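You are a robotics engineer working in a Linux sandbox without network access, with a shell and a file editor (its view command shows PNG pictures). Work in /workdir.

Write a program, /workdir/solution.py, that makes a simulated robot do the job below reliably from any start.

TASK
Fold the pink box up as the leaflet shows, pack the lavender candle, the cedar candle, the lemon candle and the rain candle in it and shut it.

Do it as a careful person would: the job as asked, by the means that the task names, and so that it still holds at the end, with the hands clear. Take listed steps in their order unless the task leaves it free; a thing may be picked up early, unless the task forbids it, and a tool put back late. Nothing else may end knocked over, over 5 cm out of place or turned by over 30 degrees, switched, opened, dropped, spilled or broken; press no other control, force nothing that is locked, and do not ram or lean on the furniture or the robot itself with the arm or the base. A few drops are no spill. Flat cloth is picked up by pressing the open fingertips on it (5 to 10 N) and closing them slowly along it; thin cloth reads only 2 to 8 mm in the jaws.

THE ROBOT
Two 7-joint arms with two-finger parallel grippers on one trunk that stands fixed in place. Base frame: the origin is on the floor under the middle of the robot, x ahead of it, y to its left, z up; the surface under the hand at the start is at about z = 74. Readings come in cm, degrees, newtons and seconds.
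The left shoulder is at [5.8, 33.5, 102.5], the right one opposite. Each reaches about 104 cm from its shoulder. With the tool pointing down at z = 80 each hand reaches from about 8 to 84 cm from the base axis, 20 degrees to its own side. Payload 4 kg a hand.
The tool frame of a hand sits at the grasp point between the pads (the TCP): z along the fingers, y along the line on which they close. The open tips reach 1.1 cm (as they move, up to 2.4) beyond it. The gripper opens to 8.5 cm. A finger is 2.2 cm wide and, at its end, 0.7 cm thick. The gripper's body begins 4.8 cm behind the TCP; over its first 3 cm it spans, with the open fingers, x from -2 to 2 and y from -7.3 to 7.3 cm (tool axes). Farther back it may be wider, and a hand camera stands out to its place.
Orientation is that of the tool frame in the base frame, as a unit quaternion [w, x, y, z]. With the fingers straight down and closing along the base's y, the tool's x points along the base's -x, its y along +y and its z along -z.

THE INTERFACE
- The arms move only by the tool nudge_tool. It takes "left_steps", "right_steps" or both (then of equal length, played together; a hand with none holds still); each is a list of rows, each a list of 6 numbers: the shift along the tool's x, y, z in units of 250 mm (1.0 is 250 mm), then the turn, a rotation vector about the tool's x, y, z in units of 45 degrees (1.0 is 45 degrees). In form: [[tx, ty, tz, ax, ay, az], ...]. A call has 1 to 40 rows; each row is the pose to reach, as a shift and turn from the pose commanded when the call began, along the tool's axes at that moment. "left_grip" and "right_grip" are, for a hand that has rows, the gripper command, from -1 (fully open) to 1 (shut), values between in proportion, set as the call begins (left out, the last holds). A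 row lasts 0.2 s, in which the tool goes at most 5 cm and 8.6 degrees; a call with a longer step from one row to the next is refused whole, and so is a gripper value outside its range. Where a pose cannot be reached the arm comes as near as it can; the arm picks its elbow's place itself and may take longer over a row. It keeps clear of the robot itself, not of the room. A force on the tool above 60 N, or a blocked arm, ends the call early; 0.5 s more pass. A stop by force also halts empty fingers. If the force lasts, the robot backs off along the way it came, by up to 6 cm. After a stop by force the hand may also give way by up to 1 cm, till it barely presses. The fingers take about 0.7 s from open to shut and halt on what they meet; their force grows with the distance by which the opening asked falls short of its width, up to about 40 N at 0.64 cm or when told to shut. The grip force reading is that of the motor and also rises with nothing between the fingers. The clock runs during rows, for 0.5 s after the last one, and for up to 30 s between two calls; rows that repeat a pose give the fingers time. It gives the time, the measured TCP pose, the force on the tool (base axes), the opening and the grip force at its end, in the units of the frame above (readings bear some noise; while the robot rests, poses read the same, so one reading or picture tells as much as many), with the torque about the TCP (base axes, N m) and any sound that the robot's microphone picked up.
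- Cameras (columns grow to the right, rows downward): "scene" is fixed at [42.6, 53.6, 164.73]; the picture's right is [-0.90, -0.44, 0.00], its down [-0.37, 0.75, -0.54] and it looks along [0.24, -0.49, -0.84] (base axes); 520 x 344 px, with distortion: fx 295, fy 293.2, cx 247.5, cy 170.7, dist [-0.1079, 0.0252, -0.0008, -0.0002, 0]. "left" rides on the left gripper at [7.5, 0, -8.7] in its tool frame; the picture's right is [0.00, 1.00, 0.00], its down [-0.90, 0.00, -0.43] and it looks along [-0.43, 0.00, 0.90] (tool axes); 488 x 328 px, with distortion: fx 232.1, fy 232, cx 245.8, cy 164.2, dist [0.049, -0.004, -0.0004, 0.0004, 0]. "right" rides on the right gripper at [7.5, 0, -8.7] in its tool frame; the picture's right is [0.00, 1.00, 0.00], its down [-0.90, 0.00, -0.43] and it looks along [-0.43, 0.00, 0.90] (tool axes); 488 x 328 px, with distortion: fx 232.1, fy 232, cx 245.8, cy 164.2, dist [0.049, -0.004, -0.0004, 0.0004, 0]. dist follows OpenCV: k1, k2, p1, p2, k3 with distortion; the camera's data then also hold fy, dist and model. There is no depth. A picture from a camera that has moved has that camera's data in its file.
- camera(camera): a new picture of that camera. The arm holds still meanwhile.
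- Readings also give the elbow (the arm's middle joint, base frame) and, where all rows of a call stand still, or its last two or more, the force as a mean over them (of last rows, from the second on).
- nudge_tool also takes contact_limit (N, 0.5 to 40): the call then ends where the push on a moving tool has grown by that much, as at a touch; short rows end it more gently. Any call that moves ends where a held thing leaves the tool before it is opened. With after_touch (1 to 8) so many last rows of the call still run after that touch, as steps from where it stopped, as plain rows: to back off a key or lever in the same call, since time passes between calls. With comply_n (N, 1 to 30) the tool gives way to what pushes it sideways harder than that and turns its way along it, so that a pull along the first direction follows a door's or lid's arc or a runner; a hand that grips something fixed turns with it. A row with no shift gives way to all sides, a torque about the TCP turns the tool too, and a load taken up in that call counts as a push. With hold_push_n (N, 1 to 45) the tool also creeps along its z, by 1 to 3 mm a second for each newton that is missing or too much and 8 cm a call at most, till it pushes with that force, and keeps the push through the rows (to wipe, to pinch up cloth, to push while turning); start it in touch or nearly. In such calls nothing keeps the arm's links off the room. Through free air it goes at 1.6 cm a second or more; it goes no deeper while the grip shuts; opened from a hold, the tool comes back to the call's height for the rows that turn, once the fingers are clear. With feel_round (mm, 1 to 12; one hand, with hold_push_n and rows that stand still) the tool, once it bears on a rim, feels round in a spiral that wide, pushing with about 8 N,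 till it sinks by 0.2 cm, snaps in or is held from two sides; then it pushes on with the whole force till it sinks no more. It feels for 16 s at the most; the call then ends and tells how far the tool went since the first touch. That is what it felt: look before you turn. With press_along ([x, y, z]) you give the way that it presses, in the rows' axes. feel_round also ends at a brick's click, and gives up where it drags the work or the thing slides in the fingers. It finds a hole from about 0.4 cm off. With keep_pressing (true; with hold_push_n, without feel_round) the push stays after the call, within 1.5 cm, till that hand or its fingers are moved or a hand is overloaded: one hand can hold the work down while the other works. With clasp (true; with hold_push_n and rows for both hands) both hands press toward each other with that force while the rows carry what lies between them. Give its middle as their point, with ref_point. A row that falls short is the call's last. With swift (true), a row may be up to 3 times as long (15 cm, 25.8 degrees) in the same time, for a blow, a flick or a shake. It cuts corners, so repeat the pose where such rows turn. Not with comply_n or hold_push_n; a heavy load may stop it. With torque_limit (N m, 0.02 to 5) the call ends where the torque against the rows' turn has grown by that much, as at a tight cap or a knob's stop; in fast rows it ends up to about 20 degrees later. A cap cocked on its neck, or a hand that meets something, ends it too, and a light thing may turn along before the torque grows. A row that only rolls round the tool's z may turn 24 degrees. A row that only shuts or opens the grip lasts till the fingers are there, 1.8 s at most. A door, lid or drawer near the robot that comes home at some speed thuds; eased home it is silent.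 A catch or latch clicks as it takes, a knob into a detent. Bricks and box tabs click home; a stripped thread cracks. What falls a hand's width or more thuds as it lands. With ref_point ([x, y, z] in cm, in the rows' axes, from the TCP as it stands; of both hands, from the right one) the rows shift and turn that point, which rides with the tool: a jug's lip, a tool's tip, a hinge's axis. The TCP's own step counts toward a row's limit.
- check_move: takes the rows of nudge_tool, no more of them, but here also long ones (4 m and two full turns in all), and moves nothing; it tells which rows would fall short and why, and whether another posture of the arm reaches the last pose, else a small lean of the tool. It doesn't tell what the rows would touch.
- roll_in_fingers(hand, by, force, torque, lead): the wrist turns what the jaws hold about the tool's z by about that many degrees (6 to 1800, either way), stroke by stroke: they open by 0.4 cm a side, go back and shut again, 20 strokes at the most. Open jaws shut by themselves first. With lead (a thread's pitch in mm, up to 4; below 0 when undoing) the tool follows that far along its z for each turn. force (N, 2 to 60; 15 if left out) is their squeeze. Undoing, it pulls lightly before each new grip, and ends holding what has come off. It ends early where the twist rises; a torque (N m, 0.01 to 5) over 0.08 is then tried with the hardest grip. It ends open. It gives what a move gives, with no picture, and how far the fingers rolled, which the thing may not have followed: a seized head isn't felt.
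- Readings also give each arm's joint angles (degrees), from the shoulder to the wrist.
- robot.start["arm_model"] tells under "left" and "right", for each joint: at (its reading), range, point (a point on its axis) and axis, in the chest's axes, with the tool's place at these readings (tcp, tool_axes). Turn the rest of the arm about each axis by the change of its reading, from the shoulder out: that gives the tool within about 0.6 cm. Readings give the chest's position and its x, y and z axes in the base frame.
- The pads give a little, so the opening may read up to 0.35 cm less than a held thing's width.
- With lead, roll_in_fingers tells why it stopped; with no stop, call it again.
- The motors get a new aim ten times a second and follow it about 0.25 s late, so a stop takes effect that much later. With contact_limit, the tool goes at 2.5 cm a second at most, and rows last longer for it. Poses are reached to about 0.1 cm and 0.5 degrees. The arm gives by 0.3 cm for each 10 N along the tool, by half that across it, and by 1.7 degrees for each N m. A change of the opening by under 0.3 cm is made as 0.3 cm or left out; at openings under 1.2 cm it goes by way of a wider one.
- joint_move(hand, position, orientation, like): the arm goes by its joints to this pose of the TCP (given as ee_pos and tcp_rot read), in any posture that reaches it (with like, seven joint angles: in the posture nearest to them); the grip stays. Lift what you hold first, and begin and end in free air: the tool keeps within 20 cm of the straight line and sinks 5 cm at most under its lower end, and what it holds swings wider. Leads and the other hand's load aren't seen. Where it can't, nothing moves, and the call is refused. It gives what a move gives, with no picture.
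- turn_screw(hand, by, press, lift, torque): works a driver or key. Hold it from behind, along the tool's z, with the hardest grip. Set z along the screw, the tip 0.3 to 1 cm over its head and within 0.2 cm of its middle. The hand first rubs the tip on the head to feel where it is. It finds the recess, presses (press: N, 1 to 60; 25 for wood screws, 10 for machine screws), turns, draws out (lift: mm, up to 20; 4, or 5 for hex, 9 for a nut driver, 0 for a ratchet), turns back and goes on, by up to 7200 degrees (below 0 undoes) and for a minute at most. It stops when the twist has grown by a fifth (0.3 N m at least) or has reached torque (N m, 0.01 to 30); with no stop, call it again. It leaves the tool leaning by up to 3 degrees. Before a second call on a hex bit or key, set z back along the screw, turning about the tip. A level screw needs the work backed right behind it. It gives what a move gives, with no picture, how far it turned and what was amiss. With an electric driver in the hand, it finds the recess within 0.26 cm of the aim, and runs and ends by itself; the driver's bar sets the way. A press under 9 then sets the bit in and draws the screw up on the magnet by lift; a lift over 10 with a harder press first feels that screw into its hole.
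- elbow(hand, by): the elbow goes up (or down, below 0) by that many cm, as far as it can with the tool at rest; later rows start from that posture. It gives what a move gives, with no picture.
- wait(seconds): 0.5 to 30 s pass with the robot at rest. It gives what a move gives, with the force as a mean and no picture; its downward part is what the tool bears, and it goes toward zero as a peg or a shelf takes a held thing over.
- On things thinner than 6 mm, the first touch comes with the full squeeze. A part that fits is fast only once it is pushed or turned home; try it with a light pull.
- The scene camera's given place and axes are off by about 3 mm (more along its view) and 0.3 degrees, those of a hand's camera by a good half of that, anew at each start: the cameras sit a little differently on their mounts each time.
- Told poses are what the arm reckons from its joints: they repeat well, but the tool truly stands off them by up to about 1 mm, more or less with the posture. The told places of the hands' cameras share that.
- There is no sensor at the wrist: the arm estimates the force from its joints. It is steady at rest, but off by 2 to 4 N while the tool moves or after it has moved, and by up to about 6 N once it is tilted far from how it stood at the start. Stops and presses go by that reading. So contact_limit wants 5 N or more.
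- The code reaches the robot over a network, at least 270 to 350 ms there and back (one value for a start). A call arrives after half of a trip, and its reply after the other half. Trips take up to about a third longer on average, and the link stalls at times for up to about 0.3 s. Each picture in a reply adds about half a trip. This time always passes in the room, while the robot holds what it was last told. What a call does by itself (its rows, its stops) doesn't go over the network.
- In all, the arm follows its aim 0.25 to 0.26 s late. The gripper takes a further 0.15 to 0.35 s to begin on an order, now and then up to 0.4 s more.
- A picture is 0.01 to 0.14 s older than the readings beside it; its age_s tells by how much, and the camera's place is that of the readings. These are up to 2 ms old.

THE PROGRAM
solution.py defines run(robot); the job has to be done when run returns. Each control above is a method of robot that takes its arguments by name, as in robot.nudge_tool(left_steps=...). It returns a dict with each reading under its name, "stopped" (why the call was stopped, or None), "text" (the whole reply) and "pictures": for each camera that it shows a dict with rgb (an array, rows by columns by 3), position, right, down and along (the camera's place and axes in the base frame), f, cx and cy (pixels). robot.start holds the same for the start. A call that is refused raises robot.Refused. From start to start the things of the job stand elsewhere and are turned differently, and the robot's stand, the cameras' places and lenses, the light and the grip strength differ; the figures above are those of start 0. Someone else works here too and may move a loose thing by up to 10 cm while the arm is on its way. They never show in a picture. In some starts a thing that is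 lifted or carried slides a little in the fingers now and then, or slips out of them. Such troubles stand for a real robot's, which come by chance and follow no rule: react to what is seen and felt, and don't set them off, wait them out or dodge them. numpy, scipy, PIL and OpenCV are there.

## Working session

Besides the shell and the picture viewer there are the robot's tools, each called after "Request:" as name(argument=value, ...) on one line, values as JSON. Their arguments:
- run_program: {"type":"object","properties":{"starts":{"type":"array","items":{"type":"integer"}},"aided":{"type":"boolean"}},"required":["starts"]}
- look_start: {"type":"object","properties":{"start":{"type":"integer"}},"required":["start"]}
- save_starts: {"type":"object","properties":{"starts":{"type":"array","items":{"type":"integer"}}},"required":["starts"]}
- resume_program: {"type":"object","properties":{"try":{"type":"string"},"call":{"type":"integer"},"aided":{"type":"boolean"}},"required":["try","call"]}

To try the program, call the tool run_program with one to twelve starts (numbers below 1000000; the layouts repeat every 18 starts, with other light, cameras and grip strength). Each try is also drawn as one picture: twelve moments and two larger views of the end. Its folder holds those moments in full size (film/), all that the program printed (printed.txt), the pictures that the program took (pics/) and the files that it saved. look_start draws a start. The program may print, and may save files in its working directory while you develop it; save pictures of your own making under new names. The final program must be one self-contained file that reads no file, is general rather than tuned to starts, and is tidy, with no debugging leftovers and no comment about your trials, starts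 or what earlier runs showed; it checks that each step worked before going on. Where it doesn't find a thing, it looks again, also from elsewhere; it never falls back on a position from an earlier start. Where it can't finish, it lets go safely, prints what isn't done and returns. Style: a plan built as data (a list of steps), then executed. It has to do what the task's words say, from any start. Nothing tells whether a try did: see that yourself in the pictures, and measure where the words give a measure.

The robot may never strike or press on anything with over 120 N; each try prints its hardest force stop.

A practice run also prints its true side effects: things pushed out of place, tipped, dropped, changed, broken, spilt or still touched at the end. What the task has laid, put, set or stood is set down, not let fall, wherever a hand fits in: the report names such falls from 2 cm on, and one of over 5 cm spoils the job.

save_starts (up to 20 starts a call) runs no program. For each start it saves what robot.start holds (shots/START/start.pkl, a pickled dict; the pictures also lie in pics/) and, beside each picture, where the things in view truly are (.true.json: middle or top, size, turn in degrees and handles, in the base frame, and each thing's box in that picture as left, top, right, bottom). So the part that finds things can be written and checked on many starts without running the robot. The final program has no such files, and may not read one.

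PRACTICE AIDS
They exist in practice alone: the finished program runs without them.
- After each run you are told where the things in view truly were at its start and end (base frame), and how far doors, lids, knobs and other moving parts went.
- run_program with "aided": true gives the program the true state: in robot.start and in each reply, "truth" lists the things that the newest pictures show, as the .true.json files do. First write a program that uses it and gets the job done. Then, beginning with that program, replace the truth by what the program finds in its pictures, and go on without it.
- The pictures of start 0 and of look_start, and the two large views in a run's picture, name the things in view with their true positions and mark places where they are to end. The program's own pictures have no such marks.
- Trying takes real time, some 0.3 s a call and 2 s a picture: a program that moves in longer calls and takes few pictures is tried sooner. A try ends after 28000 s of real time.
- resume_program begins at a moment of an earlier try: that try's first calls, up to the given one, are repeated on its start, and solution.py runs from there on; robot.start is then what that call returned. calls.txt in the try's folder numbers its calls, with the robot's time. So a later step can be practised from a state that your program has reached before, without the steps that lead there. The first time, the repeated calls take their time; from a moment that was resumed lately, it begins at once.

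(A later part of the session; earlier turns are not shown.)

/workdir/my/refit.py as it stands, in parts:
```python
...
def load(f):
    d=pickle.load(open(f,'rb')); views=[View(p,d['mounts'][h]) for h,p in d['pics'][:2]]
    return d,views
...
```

```bash
cd /workdir && cat my/tail.py my/build.py my/log.sh my/kin.py my/refit.py; ls runs | tail -12; nproc
```

```text
# ================================================================ development tail
import json, pickle, time
_SHORT={'right side':'near side','left side':'far side','right front ear':'near front ear','left front ear':'far front ear','right back ear':'near back ear','left back ear':'far back ear','lid flap':'flap','right lid wing':'near wing','left lid wing':'far wing'}
_AB=lambda n:n[0].upper()+'G' if 'wing' in n else ''.join(w[0] for w in n.split()).upper() if ' ' in n else n.upper()
class _Spy:
    def __init__(s,robot):
        s.r=robot; s.Refused=robot.Refused; s.start=robot.start; s.n=DEV.get('call',0); s.truth={}; s.pics=[]; s.maxE=0; s.near={}; s.t=0; s.note(robot.start); s.maxF={'left':0,'right':0}
        if not s.start.get('pictures') or 'left' not in s.start['pictures'] or 'right' not in s.start['pictures']:
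            s.start=dict(s.start); s.start['pictures']={h:s.camera(camera=h)['pictures'][h] for h in HANDS}
        if 'arm_model' not in s.start: s.start=dict(s.start,arm_model=DEV['state']['model'])
    def note(s,r):
        for t in r.get('truth',[]) or []: s.truth[t['name']]=t
        s.t=r.get('t',s.t)
    def __getattr__(s,name):
        f=getattr(s.r,name)
        def call(**kw):
            r=f(**kw); s.n+=1; s.note(r)
            if name=='camera': s.pics.append((kw['camera'],r['pictures'][kw['camera']])); return r
            s.maxE=max(s.maxE,r['left_elbow'][1])
            for h in HANDS:
                for j,(q,rg) in enumerate(zip(r[h+'_joint angles'],s.start['arm_model'][h]['range'])):
                    m=min(q-rg[0],rg[1]-q)
                    if m<12: s.near[h[0].upper()+str(j+1)]=min(m,s.near.get(h[0].upper()+str(j+1),99))
            if name=='joint_move': print('   joint_move',kw['hand'],[round(x) for x in r[kw['hand']+'_joint angles']])
            for h in HANDS: s.maxF[h]=max(s.maxF[h],np.linalg.norm(r[h+'_contact_force']))
            ex=[l.replace('the force on the tool changed by as much as was asked','touch').split('; the commanded pose')[0][:170] for l in r['text'].split('\n') if l and not l.startswith(('t:','left_','right_','chest','left joints','right joints','hardest','stops so far'))]
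            if ex and name!='elbow' and not (len(ex)==1 and 'contact_limit' in kw and not r['stopped']): print(f'   >> {s.n} {name}',ex)
            if DEV.get('verbose') and any(v in getattr(s,'goal','') for v in DEV['verbose']):
                f1=lambda v:'['+' '.join(f'{x:.1f}' for x in v)+']'
                b=_true_box(s,None); loc=(lambda p:b.local(p)) if b else (lambda p:p)
                now={t['name'] for t in r.get('truth',[]) or []}
                fo=' '.join(f"{_AB(_SHORT.get(n[9:],n[9:]))}={t['now']:.0f}" for n,t in sorted(s.truth.items()) if 'now' in t and abs(t['now'])>1.5 and n in now)
                print(f"    {s.n} {name[:5]} L{f1(loc(r['left_ee_pos']))}F{f1(r['left_contact_force'])}w{r['left_width']:.1f} R{f1(loc(r['right_ee_pos']))}F{f1(r['right_contact_force'])}w{r['right_width']:.1f} E{r['left_elbow'][1]:.0f}", f'({b.x:.1f} {b.y:.1f} {b.yaw:.1f})' if b else '',fo)
            return r
        return call
def _true_box(s,old):
    T=s.truth
    if 'pink box' not in T: return None
    b=T['pink box']; yaw=(b['yaw']+360)%360-180; c=np.array(b['centre'][:2])
    loc={'pink box back wall':(0,-8.65),'pink box front wall':(0,8.65),'pink box right side':(-8.15,0),'pink box left side':(8.15,0)}
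    P=[(np.zeros(2),c)]+[(np.array(v),np.array(T[n]['pivot'][:2])) for n,v in loc.items() if n in T and np.linalg.norm(np.array(T[n]['pivot'][:2])-c-turn(Z,yaw)[:2,:2]@v)<0.3]
    if len(P)>=3:
        a=np.array([p[0] for p in P]); w=np.array([p[1] for p in P]); am=a.mean(0); wm=w.mean(0); a=a-am; w=w-wm
        yaw=np.degrees(np.arctan2((a[:,0]*w[:,1]-a[:,1]*w[:,0]).sum(),(a*w).sum())); c=wm-turn(Z,yaw)[:2,:2]@am
    folds=dict(old.folds) if old else dict.fromkeys(CREASES,0.0)
    for n,t in T.items():
        if 'now' in t and n.startswith('pink box'): folds[_SHORT.get(n[9:],n[9:])]=t['now']
    return Box(c[0],c[1],yaw,folds)
_bx=lambda b:[float(b.x),float(b.y),float(b.yaw),{k:float(v) for k,v in b.folds.items()}]
_observe=Job.observe
def _obs(self,expected):
    s=self.hands.robot; prior=self.box; s.pics=[]; t0=time.process_time()
    try: views=_observe(self,expected); ratio=borne_out(views,self.box)
    except GiveUp:
        views=None; ratio=0
    b=self.box; t=_true_box(s,prior)
    line=f"  #{s.n} t{s.t:.0f} look x{len(s.pics)//2} r{ratio:.2f} cpu{time.process_time()-t0:.1f} E{s.maxE:.0f} F{s.maxF['left']:.0f}/{s.maxF['right']:.0f} ({b.x:.1f} {b.y:.1f} {b.yaw:.1f})"; s.maxE=0; s.maxF={'left':0,'right':0}
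    if self.edge is not None: line+=f' in {self.inset(12):.1f}/{self.inset(-32):.1f}'
    if t:
        line+=f' err({b.x-t.x:.2f} {b.y-t.y:.2f} {b.yaw-t.yaw:.1f}) '+' '.join(f'{_AB(n)}={b[n]:.0f}/{t[n]:.0f}' for n in CREASES if n in expected or abs(b[n]-t[n])>3.5 or abs(b[n]-prior[n])>3)
        line+=' '+' '.join(f"{n[:3]}~{np.linalg.norm(p[:2]-s.truth[n+' candle']['centre'][:2]):.1f}" for n,p in self.candles.items() if n+' candle' in s.truth and np.linalg.norm(p[:2]-s.truth[n+' candle']['centre'][:2])>0.35)
    else: line+=' '+' '.join(f'{_AB(n)}={b[n]:.0f}' for n in CREASES if n in expected or abs(b[n]-prior[n])>3)
    print(line+''.join(f' !{k}:{v:.0f}' for k,v in s.near.items())); s.near={}
    pickle.dump(dict(pics=s.pics,prior=_bx(prior),expected=expected,fit=_bx(b),true=t and _bx(t),mounts=self.hands.mounts,truth=s.truth,goal=s.goal),open(f'look_{s.n:04d}.pkl','wb'))
    if t and DEV.get('cheat'): self.box=t; return views or [View(p,self.hands.mounts[h]) for h,p in s.pics]
    if views is None: raise GiveUp('find the box')
    return views
Job.observe=_obs
_achieve=Job.achieve
def _ach(self,step):
    s=self.hands.robot
    def action(job):
        s.goal=step.goal
        st=dict(call=s.n,step=self.number,box=_bx(self.box),edge=None if self.edge is None else list(map(float,self.edge)),candles={k:list(map(float,v)) for k,v in self.candles.items()},peaks={k:float(v) for k,v in self.peaks.items()},mounts={k:list(map(float,v)) for k,v in self.hands.mounts.items()},sounds=self.hands.sounds,model=self.hands.model,extra={k:v for k,v in vars(self).items() if isinstance(v,(bool,int,float,str))})
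        open('states.txt','a').write(json.dumps(st)+'\n')
        print(f'== {s.n} {step.goal}')
        return step.action(job)
    return _achieve(self,step._replace(action=action))
Job.achieve=_ach
def run(robot):
    spy=_Spy(robot); job=Job(spy); first=0
    st=DEV.get('state')
    if st:
        first=st['step']; job.box=Box(*st['box']); job.edge=st['edge'] and np.array(st['edge']); job.candles={k:np.array(v) for k,v in st['candles'].items()}; job.peaks=st['peaks']; job.hands.sounds=st['sounds']
        vars(job).update(st['extra'])
        for h in HANDS: job.hands.mounts[h][:]=st['mounts'][h]
        if 'goal' in DEV: first=[i for i,p in enumerate(PLAN) if DEV['goal'] in p.goal][0]
        global is_bare
        is_bare=lambda v,s:True
    if 'exp' in DEV:
        spy.goal='exp'; DEV['verbose']=DEV.get('verbose',[])+['exp']
        if not experiment(job): return
    for number,step in list(enumerate(PLAN))[first:]:
        job.number=number
        try: job.achieve(step)
        except (GiveUp,Trouble) as failure:
            job.back_off(); print(f'Stopped at: {failure}. Not done: {step.goal}'); return
        if number==0: print('edge',job.edge,'mounts',{h:m.round(2).tolist() for h,m in job.hands.mounts.items()},{k:v[:2].round(1).tolist() for k,v in job.candles.items()})
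        if DEV.get('until') and DEV['until'] in step.goal: print('until reached',spy.n); return
    print('The box is folded, packed and shut.',spy.n,spy.t)
"""build.py final | [cheat] [until=..] [verbose=a,b] [from=RUN:CALL] [goal=..]"""
import sys,glob,json
src=''.join(open(f).read() for f in sorted(glob.glob('/workdir/src/*.py')))
if 'final' not in sys.argv:
    DEV={}
    for a in sys.argv[1:]:
        k,_,v=a.partition('=')
        if k=='from':
            r,c=v.split(':'); d=glob.glob(f'/workdir/runs/{r}*')[0]
            S=[json.loads(l) for l in open(d+'/states.txt')]
            DEV['state']=[s for s in S if s['call']<=int(c)][-1]; DEV['call']=int(c); print(d,c)
        else: DEV[k]=v.split(',') if k=='verbose' else (v or True)
    src+='\nDEV='+repr(DEV)+open('/workdir/my/tail.py').read()
    if 'exp' in DEV: src+='\n'+open('/workdir/my/'+DEV['exp']+'.py').read()
open('/workdir/solution.py','w').write(src); compile(src,'s','exec')
#!/bin/bash
# log.sh RUN [goal]: summary, or the verbose part of a goal
for d in /workdir/runs/$1*; do echo "--- $d"; if [ -z "$2" ]; then grep -v '^    [0-9]' $d/printed.txt | awk '/^== /{printf "%s |",$0; next}{print}' | cut -c1-${W:-230}; else awk -v g="$2" '/^== /{p=($0~g)} p' $d/printed.txt | cut -c1-${W:-230}; fi; done
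import numpy as np, pickle, sys
sys.path.insert(0,'/workdir/my')
from lib0 import *
S0=pickle.load(open('/workdir/shots/0/start.pkl','rb'))
CH=np.array([0,0,102.48])
def rod(a,t):
    K=np.array([[0,-a[2],a[1]],[a[2],0,-a[0]],[-a[1],a[0],0]]); return np.eye(3)+np.sin(t)*K+(1-np.cos(t))*K@K
class Kin:
    def __init__(s,h):
        m=S0['arm_model'][h]; s.at=np.radians(m['at']); s.rg=np.radians(m['range']); s.pt=np.array(m['point'])+CH
        s.ax=np.array([unit(a) for a in m['axis']]); s.tcp=np.array(m['tcp'])+CH; s.R=np.array(m['tool_axes']).T; s.h=h
    def fk(s,q):
        R=np.eye(3); t=np.zeros(3); P=[];Ax=[]
        for i in range(7):
            P.append(R@s.pt[i]+t); Ax.append(R@s.ax[i])
            Q=rod(s.ax[i],q[i]-s.at[i]); t=t+R@(s.pt[i]-Q@s.pt[i]); R=R@Q
        return R@s.tcp+t,R@s.R,np.array(P),np.array(Ax)
    def ik(s,p,R,q,it=40,pull=0.0):
        q=q.copy()
        for k in range(it):
            t,Q,P,Ax=s.fk(q)
            e=np.r_[(p-t)/30,Rot.from_matrix(R@Q.T).as_rotvec()]
            if np.linalg.norm(e)<1e-4 and (k>3 or not pull): break
            J=np.vstack([np.cross(Ax,t-P).T/30,Ax.T])
            free=np.ones(7)
            for _ in range(2):
                Jf=J*free; Ji=Jf.T@np.linalg.inv(Jf@Jf.T+1e-3*np.eye(6)); dq=Ji@e
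                if pull and k<4:
                    m=(q-s.rg.mean(1))/(np.diff(s.rg,axis=1)[:,0]/2); g=-pull*m**7
                    dq+=(np.eye(7)-Ji@Jf)@(g*free)
                hit=((q+dq<s.rg[:,0])|(q+dq>s.rg[:,1]))&(free>0)
                if not hit.any(): break
                free[hit]=0
            dq*=min(1,0.3/(np.abs(dq).max()+1e-9)); q=np.clip(q+dq,s.rg[:,0],s.rg[:,1])
        t,Q,P,Ax=s.fk(q)
        return q,np.linalg.norm(p-t),np.degrees(Rot.from_matrix(R@Q.T).magnitude())
    def follow(s,ways,q=None):
        q=s.at.copy() if q is None else q; out=[]
        p,R=s.fk(q)[:2]
        for w,W in ways:
            w=np.asarray(w,float); rv=Rot.from_matrix(R.T@W).as_rotvec(); n=int(max(np.linalg.norm(w-p)/3,np.linalg.norm(rv)/0.12))+1
            for i in range(1,n+1): q,e,a=s.ik(p+(w-p)*i/n,R@Rot.from_rotvec(rv*i/n).as_matrix(),q,10,0.1)
            out.append((q.copy(),e,a)); p,R=w,W
        return out
K={h:Kin(h) for h in ('left','right')}
if __name__=='__main__':
    for h,q in (('right',[38.0,73.8,-59.7,130.5,119.8,116.8,-175.0]),('left',[-21.7,68.8,-50.6,83.1,24.1,28.6,158.6])):
        t,R,P,Ax=K[h].fk(np.radians(q)); print(t.round(1),R.round(2),P.round(1))
"""refit saved looks: python3 my/refit.py glob... [bad] [draw]"""
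import sys,glob,pickle,time
sys.path.insert(0,'/workdir')
src=''.join(open(f).read() for f in sorted(glob.glob('/workdir/src/*.py')))
exec(src)
from multiprocessing import Pool
AB=lambda n:n[0].upper()+'G' if 'wing' in n else ''.join(w[0] for w in n.split()).upper() if ' ' in n else n.upper()
def load(f):
    d=pickle.load(open(f,'rb')); views=[View(p,d['mounts'][h]) for h,p in d['pics'][:2]]
    return d,views
def draw(views,box,name,true=None):
    ims=[]
    for v in views:
        im=cv2.resize(np.uint8(np.clip(v.rgb,0,255)),None,fx=2,fy=2,interpolation=cv2.INTER_CUBIC)
        for b,col in ((true,(0,255,0)),(box,(0,0,255))):
            if b is None: continue
            for n,(a,o) in b.frames().items():
                P=PANELS[n].points@a.T+o
                vis=b.cast(v.eye,unit(P-v.eye))[0]>np.linalg.norm(P-v.eye,axis=1)-0.8
                for p in v.project(P[vis]): cv2.circle(im,tuple(int(round(c*2+0.5)) for c in p),1,col,-1)
        ims.append(im)
    cv2.imwrite(name,np.vstack(ims)[...,::-1])
def one(f):
    d,views=load(f)
    if not d['true']: return None
    step=[s for s in PLAN+[CLEAR,PLACE] if s.goal==d['goal']]
    exp=step[0].folds if step and d['expected'] else d['expected']
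    t=Box(*d['true']); prior=Box(*d['prior']); t0=time.time()
    b=fit_box(views,prior,exp)
    bad=max(abs(b[n]-t[n]) for n in CREASES)>5 or np.hypot(b.x-t.x,b.y-t.y)>0.25
    if 'draw' in sys.argv: draw(views,b,'my/z.png',t)
    if 'bad' in sys.argv and not bad: return None
    return f"{f[5:-4]} {d['goal'][:24]:24} r{borne_out(views,b):.2f}/{borne_out(views,t):.2f} m{mismatches(views,[b,t],PANELS).round()} {time.time()-t0:.1f}s err({b.x-t.x:.2f} {b.y-t.y:.2f} {b.yaw-t.yaw:.1f}) "+' '.join(f'{AB(n)}={b[n]:.0f}/{t[n]:.0f}' for n in CREASES if n in exp or abs(b[n]-t[n])>3.5)
if __name__=='__main__':
    fs=sorted(set(sum([glob.glob(a) for a in sys.argv[1:]],[])))
    with Pool(2) as p:
        for r in p.imap(one,fs):
            if r: print(r)
    print(len(fs),'looks')
033_start14
033_start3
034_start14
034_start3
035_start3
036_start14
036_start3
037_start3
038_start1
038_start14
038_start6
038_start9
2
```

```bash
cd /workdir && ls runs/038_start14 | head -20; sed -n 300,316p runs/038_start14/calls.txt | cut -c1-200; W=260 bash my/log.sh 038_start14 | tail -30; cat my/x1.py
```

```text
calls.txt
film
film.png
look_0005.pkl
look_0014.pkl
look_0029.pkl
look_0043.pkl
look_0051.pkl
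look_0058.pkl
look_0069.pkl
look_0079.pkl
look_0086.pkl
look_0096.pkl
look_0106.pkl
look_0113.pkl
look_0123.pkl
look_0142.pkl
look_0161.pkl
look_0168.pkl
look_0190.pkl
300 704.9 s nudge_tool
301 710.3 s nudge_tool
302 714.8 s nudge_tool
303 716.2 s nudge_tool
304 719.6 s nudge_tool
305 720.0 s camera
306 720.6 s camera
307 725.3 s nudge_tool
308 727.9 s nudge_tool
309 733.5 s nudge_tool
310 735.8 s nudge_tool
311 738.1 s nudge_tool
312 739.5 s nudge_tool
313 741.7 s nudge_tool
314 744.8 s nudge_tool
315 748.6 s nudge_tool
316 750.9 s nudge_tool
== 96 fold up the far side |  #106 t243 look x1 r0.94 cpu1.9 E29 F11/18 (51.8 0.6 4.2) in 2.5/5.7 err(-0.06 0.04 -0.0) FS=76/75 FFE=-5/-5 FBE=-5/-5 
== 106 drag the blank to the edge |  #113 t256 look x1 r0.93 cpu0.3 E29 F12/12 (52.4 0.4 -0.2) in 4.1/3.9 err(-0.06 0.04 -0.2)  
== 113 fold up the far side |  #123 t280 look x1 r0.93 cpu2.0 E29 F18/20 (52.2 0.5 1.4) in 3.6/4.6 err(-0.06 0.03 0.1) FS=85/84 FFE=-18/-30 FBE=-30/-30 
== 123 turn in the back ears |  #142 t333 look x1 r0.93 cpu1.6 E35 F20/3 (52.3 0.5 1.6) in 3.6/4.7 err(-0.07 0.03 -0.1) NS=81/80 NBE=89/89 FFE=-18/-30 FBE=91/91 
== 142 turn in the front ears |  #161 t383 look x1 r0.92 cpu1.6 E29 F3/17 (52.3 0.6 1.8) in 3.5/4.9 err(-0.05 0.05 -0.1) NFE=92/91 FFE=91/90 
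== 161 drag the blank to the edge |  #168 t395 look x1 r0.92 cpu0.3 E29 F10/15 (52.1 0.5 0.1) in 3.7/3.7 err(-0.06 0.03 -0.2)  
== 168 crease the inner wall |  #190 t443 look x1 r0.91 cpu0.5 E55 F6/18 (52.0 0.4 0.1) in 3.6/3.7 err(-0.07 0.04 -0.1) WT=40/37 IW=21/22 
== 190 lift the front wall |  #205 t473 look x1 r0.91 cpu0.5 E55 F4/17 (52.1 0.4 0.3) in 3.6/3.8 err(-0.08 0.07 -0.0) FW=35/34 
== 205 roll the front wall over the ears |   >> 218 nudge_tool ['stopped in row 3 (left hand): the held thing left the tool']
  #225 t513 look x1 r0.92 cpu1.5 E38 F6/19 (52.1 0.5 0.8) in 3.5/4.1 err(-0.07 0.05 -0.0) FW=90/90 WT=75/74 IW=102/105 NS=89/88 FS=89/88 FFE=87/90 
== 225 press the tabs home |   >> 227 nudge_tool ['heard: click, click']
  #231 t524 look x1 r0.93 cpu0.5 E17 F23/2 (52.1 0.5 0.8) in 3.6/4.1 err(-0.05 0.07 -0.2) WT=90/85 IW=90/94 FFE=86/90 
== 231 kink the far wing |  #242 t560 look x1 r0.93 cpu0.5 E32 F5/18 (52.6 0.6 -0.0) in 4.2/4.2 err(-0.06 0.04 -0.0) WT=89/85 IW=90/94 FG=19/22 FFE=86/90 
== 242 fold up the near wing |  #252 t589 look x1 r0.92 cpu0.5 E32 F4/22 (53.2 0.6 -0.7) in 4.9/4.3 err(-0.05 0.04 -0.1) WT=89/85 IW=90/94 NG=87/85 FFE=86/90 
== 252 drag the blank to the edge |  #259 t601 look x1 r0.92 cpu0.4 E32 F10/15 (51.9 0.6 -0.3) in 3.6/3.4 err(-0.08 0.06 -0.3) WT=89/85 IW=90/94 FFE=86/90 
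== 259 fold up the near wing |  #269 t630 look x1 r0.92 cpu0.5 E33 F3/20 (52.0 0.5 -0.4) in 3.7/3.4 err(-0.04 0.01 -0.0) WT=89/85 IW=90/94 NG=95/94 FFE=86/90 
== 269 fold up the far wing |  #279 t656 look x1 r0.92 cpu0.5 E33 F16/3 (52.4 0.5 -1.9) in 4.4/2.9 err(-0.07 0.04 -0.1) WT=90/85 IW=90/94 FG=89/88 
== 279 fold up the far wing |  #289 t682 look x1 r0.91 cpu0.5 E33 F14/3 (52.4 0.5 -2.0) in 4.4/2.9 err(-0.06 0.02 -0.1) WT=90/85 IW=91/94 FG=96/95 FFE=86/90 
== 289 drag the blank to the edge |  #296 t694 look x1 r0.91 cpu0.4 E33 F12/17 (52.3 0.5 0.4) in 3.9/4.1 err(-0.05 0.03 0.6) WT=90/85 IW=90/94 FFE=86/90 
== 296 crease the flap |  #306 t720 look x1 r0.90 cpu0.5 E33 F16/4 (52.3 0.4 0.6) in 3.8/4.2 err(-0.10 -0.02 0.0) WT=90/85 IW=90/94 FLAP=57/55 FFE=86/90 
== 306 raise the back wall |   >> 312 nudge_tool ["right hand out of reach, approached as far as the arm can: row 2 (row 2: the arm would meet the robot's body; short by 0.9 cm and 0.0 degrees)"]
raise the back wall: the right hand fell short of its pose
  #318 t751 look x1 r0.90 cpu0.6 E33 F20/3 (52.4 0.4 0.5) in 3.9/4.2 err(-0.11 -0.03 0.2) WT=90/85 IW=90/94 BW=-0/-0 FFE=86/90  !R7:6 !R4:4 !R2:6
== 318 raise the back wall |   >> 324 nudge_tool ["right hand out of reach, approached as far as the arm can: row 2 (row 2: the arm would meet the robot's body; short by 1.1 cm and 0.0 degrees)"]
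raise the back wall: the right hand fell short of its pose
  #330 t779 look x1 r0.91 cpu0.7 E33 F21/2 (52.3 0.5 0.6) in 3.8/4.2 err(-0.11 0.02 0.2) WT=90/85 IW=90/94 BW=-0/-0 FFE=86/90  !R4:4 !R2:6 !R6:12
== 330 raise the back wall |   >> 336 nudge_tool ["right hand out of reach, approached as far as the arm can: row 2 (row 2: the arm would meet the robot's body; short by 0.9 cm and 0.0 degrees)"]
raise the back wall: the right hand fell short of its pose
  #342 t806 look x1 r0.91 cpu0.7 E33 F21/2 (52.4 0.5 0.6) in 3.9/4.3 err(-0.11 0.01 -0.1) WT=90/85 IW=90/94 BW=-0/0 FFE=86/90  !R4:4 !R2:6
Stopped at: raise the back wall. Not done: raise the back wall
def experiment(job):
    hands, box = job.hands, job.box
    def outer(y, z, lean, width=4.5):
        return fingertip(box, (0, y, z), tool(y=lean), width, -width / 2)
    hands.aim['right']=fingertip(box, (0,-4, CARD + abs(tool(y=-30)[2]) @ (1.1, 0.72, 0)-1.2), tool(y=-30))
    hands.move({'right':[hands.aim['right']]})
    for _ in range(4):
        hands.move({'left': [outer(9, 1.4, 0, 2.6)] * 4}, grips={'left': 2.6})
        hands.move({'left': [outer(9, 1.5, 0, 1.3)] * 4 + [outer(8.9, 1.7, 0, 0.9)] * 3}, grips={'left': 0.4})
        if hands.width('left') < 1.1:
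            break
    hands.grip('left', 3)
    hands.lift('left', 9)
    hands.lift('right', 11)
```

```bash
cd /workdir && python3 -c "
import pickle,numpy as np
for s in range(18):
    d=pickle.load(open(f'shots/{s}/start.pkl','rb'))
    print(s,np.round(d['right_joint angles']),np.round(d['left_joint angles']),np.round(d['right_ee_pos']),np.round(d['chest position']))
print(d['arm_model']['right']['range'])
"
```

```text
0 [ -9.  33. -47.  81.  24.  77. 141.] [-19.  23. -40.  92.  15.  70. 156.] [ 52. -17. 100.] [ -0.   0. 102.]
1 [ -44.    5.    2.   95.   -0.   80. -134.] [ -4.  31. -42.  74.  20.  82. 143.] [ 30. -58. 108.] [  0.   0. 102.]
2 [ -0.  32. -40.  72.  20.  82. 143.] [-27.  38. -58.  84.  32.  77. 147.] [ 52. -14. 103.] [ -0.  -0. 102.]
3 [ -36.   25.    9.   86.   -4.   69. -134.] [-13.  23. -40.  81.  15.  81. 154.] [ 41. -65.  98.] [ -0.  -0. 102.]
4 [-17.  32. -50.  90.  26.  70. 143.] [ 10.  22. -29.  84.  10.  77. 141.] [ 50. -22.  97.] [ -0.  -0. 102.]
5 [-30.  22. -72.  89.  21.  84. 138.] [-27.  32. -60.  92.  28.  73. 142.] [ 41. -20. 108.] [  0.   0. 102.]
6 [  4.  33. -32.  78.  18.  74. 143.] [139. -45.  81.  86.  45.  99. 128.] [ 53. -14.  98.] [ -0.   0. 102.]
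7 [ -26.   26.   17.   86.   -8.   69. -136.] [ -9.  24. -32.  87.  13.  73. 155.] [ 44. -62.  98.] [  0.  -0. 102.]
8 [  6.  32. -30.  73.  16.  79. 144.] [ -9.  22. -30.  86.  11.  75. 158.] [ 53. -12. 101.] [  0.  -0. 102.]
9 [ -8.  33. -45.  83.  24.  73. 141.] [ -9.  25. -38.  79.  15.  81. 151.] [ 52. -17.  98.] [  0.   0. 102.]
10 [-24.  28. -57.  84.  23.  80. 147.] [  3.  15. -27.  88.   7.  79. 149.] [ 49. -24. 104.] [ -0.  -0. 102.]
11 [ -35.   25.   11.   86.   -5.   70. -134.] [ -9.  29. -39.  86.  18.  72. 148.] [ 41. -65.  99.] [ -0.  -0. 102.]
12 [ -2.  21. -42.  82.  14.  82. 140.] [138. -45.  81.  87.  45.  98. 128.] [ 44. -14. 107.] [  0.  -0. 102.]
13 [-15.  31. -49.  87.  24.  73. 143.] [-12.  29. -44.  83.  21.  76. 146.] [ 50. -21.  99.] [  0.   0. 102.]
14 [  4.  21. -36.  82.  12.  81. 140.] [133. -47.  80.  95.  46.  94. 127.] [ 44. -12. 106.] [  0.   0. 102.]
15 [ -5.  19. -42.  84.  13.  83. 142.] [ -6.  32. -42.  81.  21.  75. 143.] [ 43. -15. 108.] [  0.   0. 102.]
16 [ 12.  21. -26.  77.   9.  84. 142.] [-29.  26. -52.  80.  20.  84. 157.] [ 45. -11. 108.] [  0.   0. 102.]
17 [ -7.  19. -44.  87.  13.  79. 142.] [-22.  30. -55.  89.  26.  74. 144.] [ 43. -16. 106.] [ -0.  -0. 102.]
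[[-175.0, 175.0], [-126.0, 126.0], [-175.0, 175.0], [2.0, 145.0], [-175.0, 175.0], [-117.0, 117.0], [-175.0, 175.0]]
```

```bash
cd /workdir && W=200 bash my/log.sh 038 | grep -E '^---|side|wing|shut|back wall|Stopped|folded' | sed -e 's/look x1 //; s/err([^)]*)//; s/cpu[0-9.]* //' | cut -c1-170
```

```text
--- /workdir/runs/038_start1
== 27 kink the far side |  #38 t76 r0.88 E27 F19/7 (52.6 -0.4 2.3) in 3.6/5.3  FS=22/20  !R4:5 !R7:-0
== 45 fold up the near side |  #55 t114 r0.92 E32 F20/11 (52.5 -0.4 0.8) in 3.8/4.4  NS=76/75 NFE=-8/-7 NBE=-8/-7  !R4:7 !R7:-0
== 55 fold up the near side |  #65 t140 r0.93 E32 F22/18 (52.7 -0.5 1.4) in 3.9/4.9  NS=85/85 NFE=-35/-35 NBE=-34/-35  !R4:6 !R7:4
== 72 fold up the far side |  #82 t178 r0.95 E25 F14/17 (51.2 -0.3 4.3) in 1.9/5.1  FS=74/74 FFE=-4/-3 FBE=-3/-3 
== 89 fold up the far side |  #99 t217 r0.96 E25 F20/17 (52.1 -0.3 1.8) in 3.3/4.6  FS=84/84 FFE=-18/-28 FBE=-27/-28 
== 205 kink the far wing |  #216 t482 r0.94 E32 F4/17 (52.9 0.1 -0.5) in 4.6/4.1  WT=90/83 IW=90/96 NFE=78/90 FG=21/22 FFE=83/90 
== 216 fold up the near wing |  #226 t510 r0.95 E32 F5/18 (53.4 0.1 -1.1) in 5.2/4.2  WT=90/83 IW=90/96 NG=86/85 NFE=78/90 FFE=82/90 
== 233 fold up the near wing |  #243 t550 r0.95 E33 F4/19 (51.9 0.0 -0.5) in 3.6/3.1  WT=90/83 IW=90/96 NG=94/93 NFE=78/90 FFE=82/90 
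== 243 fold up the far wing |  #253 t577 r0.95 E33 F14/3 (52.3 -0.1 -1.8) in 4.2/2.7  WT=89/83 IW=90/96 NFE=78/90 FG=87/86 FFE=82/90 
== 260 fold up the far wing |  #270 t612 r0.95 E33 F14/3 (52.6 -0.2 0.3) in 4.1/4.2  WT=89/83 IW=90/96 NFE=78/90 FG=95/94 FFE=82/90 
== 280 raise the back wall |  #293 t670 r0.93 E33 F22/9 (53.1 -0.1 3.8) in 3.8/6.7  WT=88/83 IW=88/96 BW=30/31 NFE=77/90 FFE=81/90  !R4:7
== 365 shut the lid |  #382 t853 r0.97 E49 F3/5 (59.1 0.4 -0.5) in 10.8/10.3  WT=88/83 IW=89/96 BW=89/90 LID=93/90 FLAP=93/91 NFE=82/90 FFE=80/90 FBE=86/90 lav~0.5 ce
The box is folded, packed and shut. 382 853.3
--- /workdir/runs/038_start14
== 58 kink the far side |  #69 t151 r0.85 E31 F20/5 (51.9 0.6 1.8) in 3.2/4.5  FS=21/21  !R4:5
== 69 fold up the near side |  #79 t180 r0.89 E36 F19/14 (52.3 0.5 3.2) in 3.3/5.7  NS=76/75 NFE=-7/-7 NBE=-7/-7  !R4:5
== 86 fold up the near side |  #96 t218 r0.90 E36 F19/21 (52.2 0.4 1.0) in 3.7/4.4  NS=85/84 NFE=-32/-33 NBE=-33/-33  !R4:6
== 96 fold up the far side |  #106 t243 r0.94 E29 F11/18 (51.8 0.6 4.2) in 2.5/5.7  FS=76/75 FFE=-5/-5 FBE=-5/-5 
== 113 fold up the far side |  #123 t280 r0.93 E29 F18/20 (52.2 0.5 1.4) in 3.6/4.6  FS=85/84 FFE=-18/-30 FBE=-30/-30 
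== 231 kink the far wing |  #242 t560 r0.93 E32 F5/18 (52.6 0.6 -0.0) in 4.2/4.2  WT=89/85 IW=90/94 FG=19/22 FFE=86/90 
== 242 fold up the near wing |  #252 t589 r0.92 E32 F4/22 (53.2 0.6 -0.7) in 4.9/4.3  WT=89/85 IW=90/94 NG=87/85 FFE=86/90 
== 259 fold up the near wing |  #269 t630 r0.92 E33 F3/20 (52.0 0.5 -0.4) in 3.7/3.4  WT=89/85 IW=90/94 NG=95/94 FFE=86/90 
== 269 fold up the far wing |  #279 t656 r0.92 E33 F16/3 (52.4 0.5 -1.9) in 4.4/2.9  WT=90/85 IW=90/94 FG=89/88 
== 279 fold up the far wing |  #289 t682 r0.91 E33 F14/3 (52.4 0.5 -2.0) in 4.4/2.9  WT=90/85 IW=91/94 FG=96/95 FFE=86/90 
== 306 raise the back wall |   >> 312 nudge_tool ["right hand out of reach, approached as far as the arm can: row 2 (row 2: the arm would meet the robot's body; short by 
raise the back wall: the right hand fell short of its pose
== 318 raise the back wall |   >> 324 nudge_tool ["right hand out of reach, approached as far as the arm can: row 2 (row 2: the arm would meet the robot's body; short by 
raise the back wall: the right hand fell short of its pose
== 330 raise the back wall |   >> 336 nudge_tool ["right hand out of reach, approached as far as the arm can: row 2 (row 2: the arm would meet the robot's body; short by 
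raise the back wall: the right hand fell short of its pose
Stopped at: raise the back wall. Not done: raise the back wall
--- /workdir/runs/038_start6
== 48 kink the far side |  #59 t126 r0.86 E32 F18/6 (52.6 0.5 2.4) in 3.6/5.4  FS=21/21  !R4:4
== 66 fold up the near side |  #76 t166 r0.90 E38 F17/12 (52.5 0.4 1.6) in 3.7/4.9  NS=75/74 NFE=-5/-5 NBE=-5/-5  !R4:6
== 83 fold up the near side |  #93 t204 r0.91 E38 F18/23 (52.4 0.2 0.6) in 3.9/4.3  NS=84/84 NFE=-32/-32 NBE=-33/-32  !R4:6
== 93 fold up the far side |  #103 t230 r0.94 E30 F13/18 (51.9 0.4 4.3) in 2.6/5.8  FS=75/74 FFE=-4/-4 FBE=-4/-4 
== 110 fold up the far side |  #120 t268 r0.95 E30 F22/18 (52.2 0.4 2.2) in 3.2/4.9  FS=84/84 FFE=-32/-31 FBE=-31/-31 
== 231 kink the far wing |  #242 t541 r0.94 E32 F3/18 (53.1 0.7 -0.1) in 4.7/4.5  WT=91/86 NFE=85/90 FG=22/22 FFE=86/90 
== 242 fold up the near wing |  #252 t570 r0.94 E32 F4/23 (53.7 0.7 -1.0) in 5.5/4.7  WT=90/86 NG=88/86 NFE=85/90 
== 259 fold up the near wing |  #269 t609 r0.94 E33 F5/22 (52.1 0.6 -0.7) in 3.8/3.2  WT=91/86 NG=96/94 NFE=86/90 FFE=86/90 
== 269 fold up the far wing |  #279 t634 r0.94 E33 F15/3 (52.4 0.6 -1.7) in 4.3/2.9  WT=91/86 NFE=86/90 FG=87/86 
== 279 fold up the far wing |  #289 t660 r0.95 E33 F17/3 (52.4 0.5 -1.8) in 4.4/2.9  WT=91/86 NFE=82/90 FG=95/94 
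== 306 raise the back wall |   >> 312 nudge_tool ["right hand out of reach, approached as far as the arm can: row 2 (row 2: the arm would meet the robot's body; short by 
raise the back wall: the right hand fell short of its pose
== 318 raise the back wall |   >> 324 nudge_tool ["right hand out of reach, approached as far as the arm can: row 2 (row 2: the arm would meet the robot's body; short by 
raise the back wall: the right hand fell short of its pose
== 330 raise the back wall |   >> 336 nudge_tool ["right hand out of reach, approached as far as the arm can: row 2 (row 2: the arm would meet the robot's body; short by 
raise the back wall: the right hand fell short of its pose
Stopped at: raise the back wall. Not done: raise the back wall
--- /workdir/runs/038_start9
== 64 kink the far side |  #75 t142 r0.85 E26 F20/4 (52.4 0.8 1.0) in 3.8/4.4  FS=20/20  !R4:4
== 75 fold up the near side |  #85 t170 r0.90 E32 F15/10 (52.8 0.7 2.5) in 3.9/5.7  NS=76/74 NFE=-6/-6 NBE=-7/-6  !R4:6
== 92 fold up the near side |  #102 t209 r0.91 E32 F14/20 (52.1 0.7 1.3) in 3.4/4.3  NS=85/84 NFE=-31/-32 NBE=-32/-32  !R4:6
== 102 fold up the far side |  #112 t234 r0.95 E25 F13/15 (51.5 0.8 4.8) in 2.2/5.7  FS=75/74 FFE=-4/-4 FBE=-4/-4 
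== 119 fold up the far side |  #129 t270 r0.95 E25 F19/15 (52.2 0.8 1.7) in 3.4/4.6  FS=84/84 FFE=-18/-30 FBE=-29/-30 
== 235 kink the far wing |  #246 t538 r0.94 E32 F2/14 (52.8 1.0 -0.3) in 4.5/4.2  WT=91/83 IW=91/96 NFE=84/90 FG=22/22 FFE=81/90 
== 246 fold up the near wing |  #256 t566 r0.94 E32 F4/14 (53.6 1.0 -1.6) in 5.6/4.2  WT=91/83 IW=91/96 NG=86/85 NFE=83/90 FFE=81/90 
== 263 fold up the near wing |  #273 t604 r0.94 E34 F4/13 (52.1 1.0 -0.4) in 3.8/3.3  WT=91/83 IW=91/96 NG=94/93 NFE=84/90 FFE=82/90 
== 273 fold up the far wing |  #283 t628 r0.95 E33 F14/4 (52.4 0.9 -1.5) in 4.3/3.0  WT=91/83 IW=92/96 NFE=84/90 FG=87/86 FFE=82/90 
== 283 fold up the far wing |  #293 t654 r0.93 E33 F14/4 (52.4 0.9 -1.6) in 4.4/3.0  WT=91/83 IW=92/96 NFE=84/90 FG=94/94 FFE=82/90 
== 310 raise the back wall |   >> 316 nudge_tool ["right hand out of reach, approached as far as the arm can: row 2 (row 2: the arm would meet the robot's body; short by 
raise the back wall: the right hand fell short of its pose
== 322 raise the back wall |   >> 328 nudge_tool ["right hand out of reach, approached as far as the arm can: row 2 (row 2: the arm would meet the robot's body; short by 
raise the back wall: the right hand fell short of its pose
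== 334 raise the back wall |   >> 340 nudge_tool ["right hand out of reach, approached as far as the arm can: row 2 (row 2: the arm would meet the robot's body; short by 
raise the back wall: the right hand fell short of its pose
Stopped at: raise the back wall. Not done: raise the back wall
```

```bash
cd /workdir && ls; ls runs/038_start1/film runs/038_start1/pics | head -30; ls start0/pics; ls my/*.png | head -50
```

```text
my
pics
runs
shots
solution.py
src
start0
runs/038_start1/film:
00_0s.png
01_29s.png
02_70s.png
03_93s.png
04_146s.png
05_184s.png
06_265s.png
07_334s.png
08_476s.png
09_591s.png
10_775s.png
11_854s.png

runs/038_start1/pics:
000_left.json
000_left.png
000_right.json
000_right.png
000_scene.json
000_scene.png
004_left.json
004_left.png
005_right.json
005_right.png
007_left.json
007_left.png
008_right.json
008_right.png
011_left.json
000_left.json
000_left.png
000_right.json
000_right.png
000_scene.json
000_scene.png
my/l003.png
my/l006.png
my/l008.png
my/l011.png
my/l013.png
my/sc0.png
my/sc1.png
my/sc2.png
my/z.png
my/z1.png
my/z2.png
```

View /workdir/runs/038_start1/film.png

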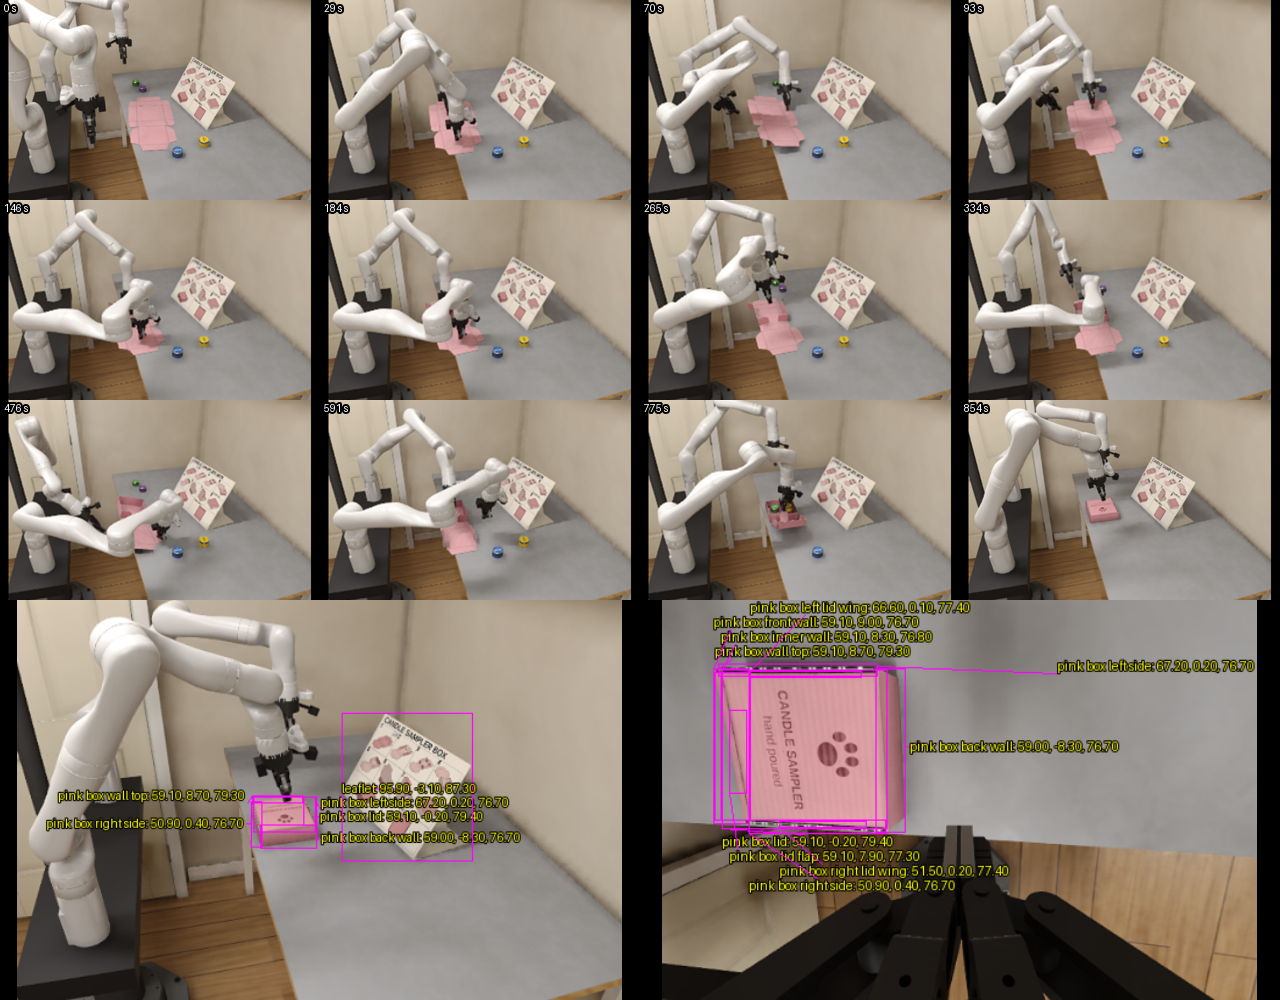

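```bash
cd /workdir && python3 -c "
from PIL import Image
import glob
for f in sorted(glob.glob('my/*.png')): print(f, Image.open(f).size)
"; ls -t runs | tail -5; ls pics | head
```

```text
my/l003.png (1464, 984)
my/l006.png (1464, 984)
my/l008.png (1464, 984)
my/l011.png (1464, 984)
my/l013.png (1464, 984)
my/sc0.png (1560, 688)
my/sc1.png (1560, 688)
my/sc2.png (1560, 688)
my/z.png (1952, 1312)
my/z1.png (976, 1312)
my/z2.png (976, 1312)
006_start0
005_start0
004_start0
003_start0
002_start0
```

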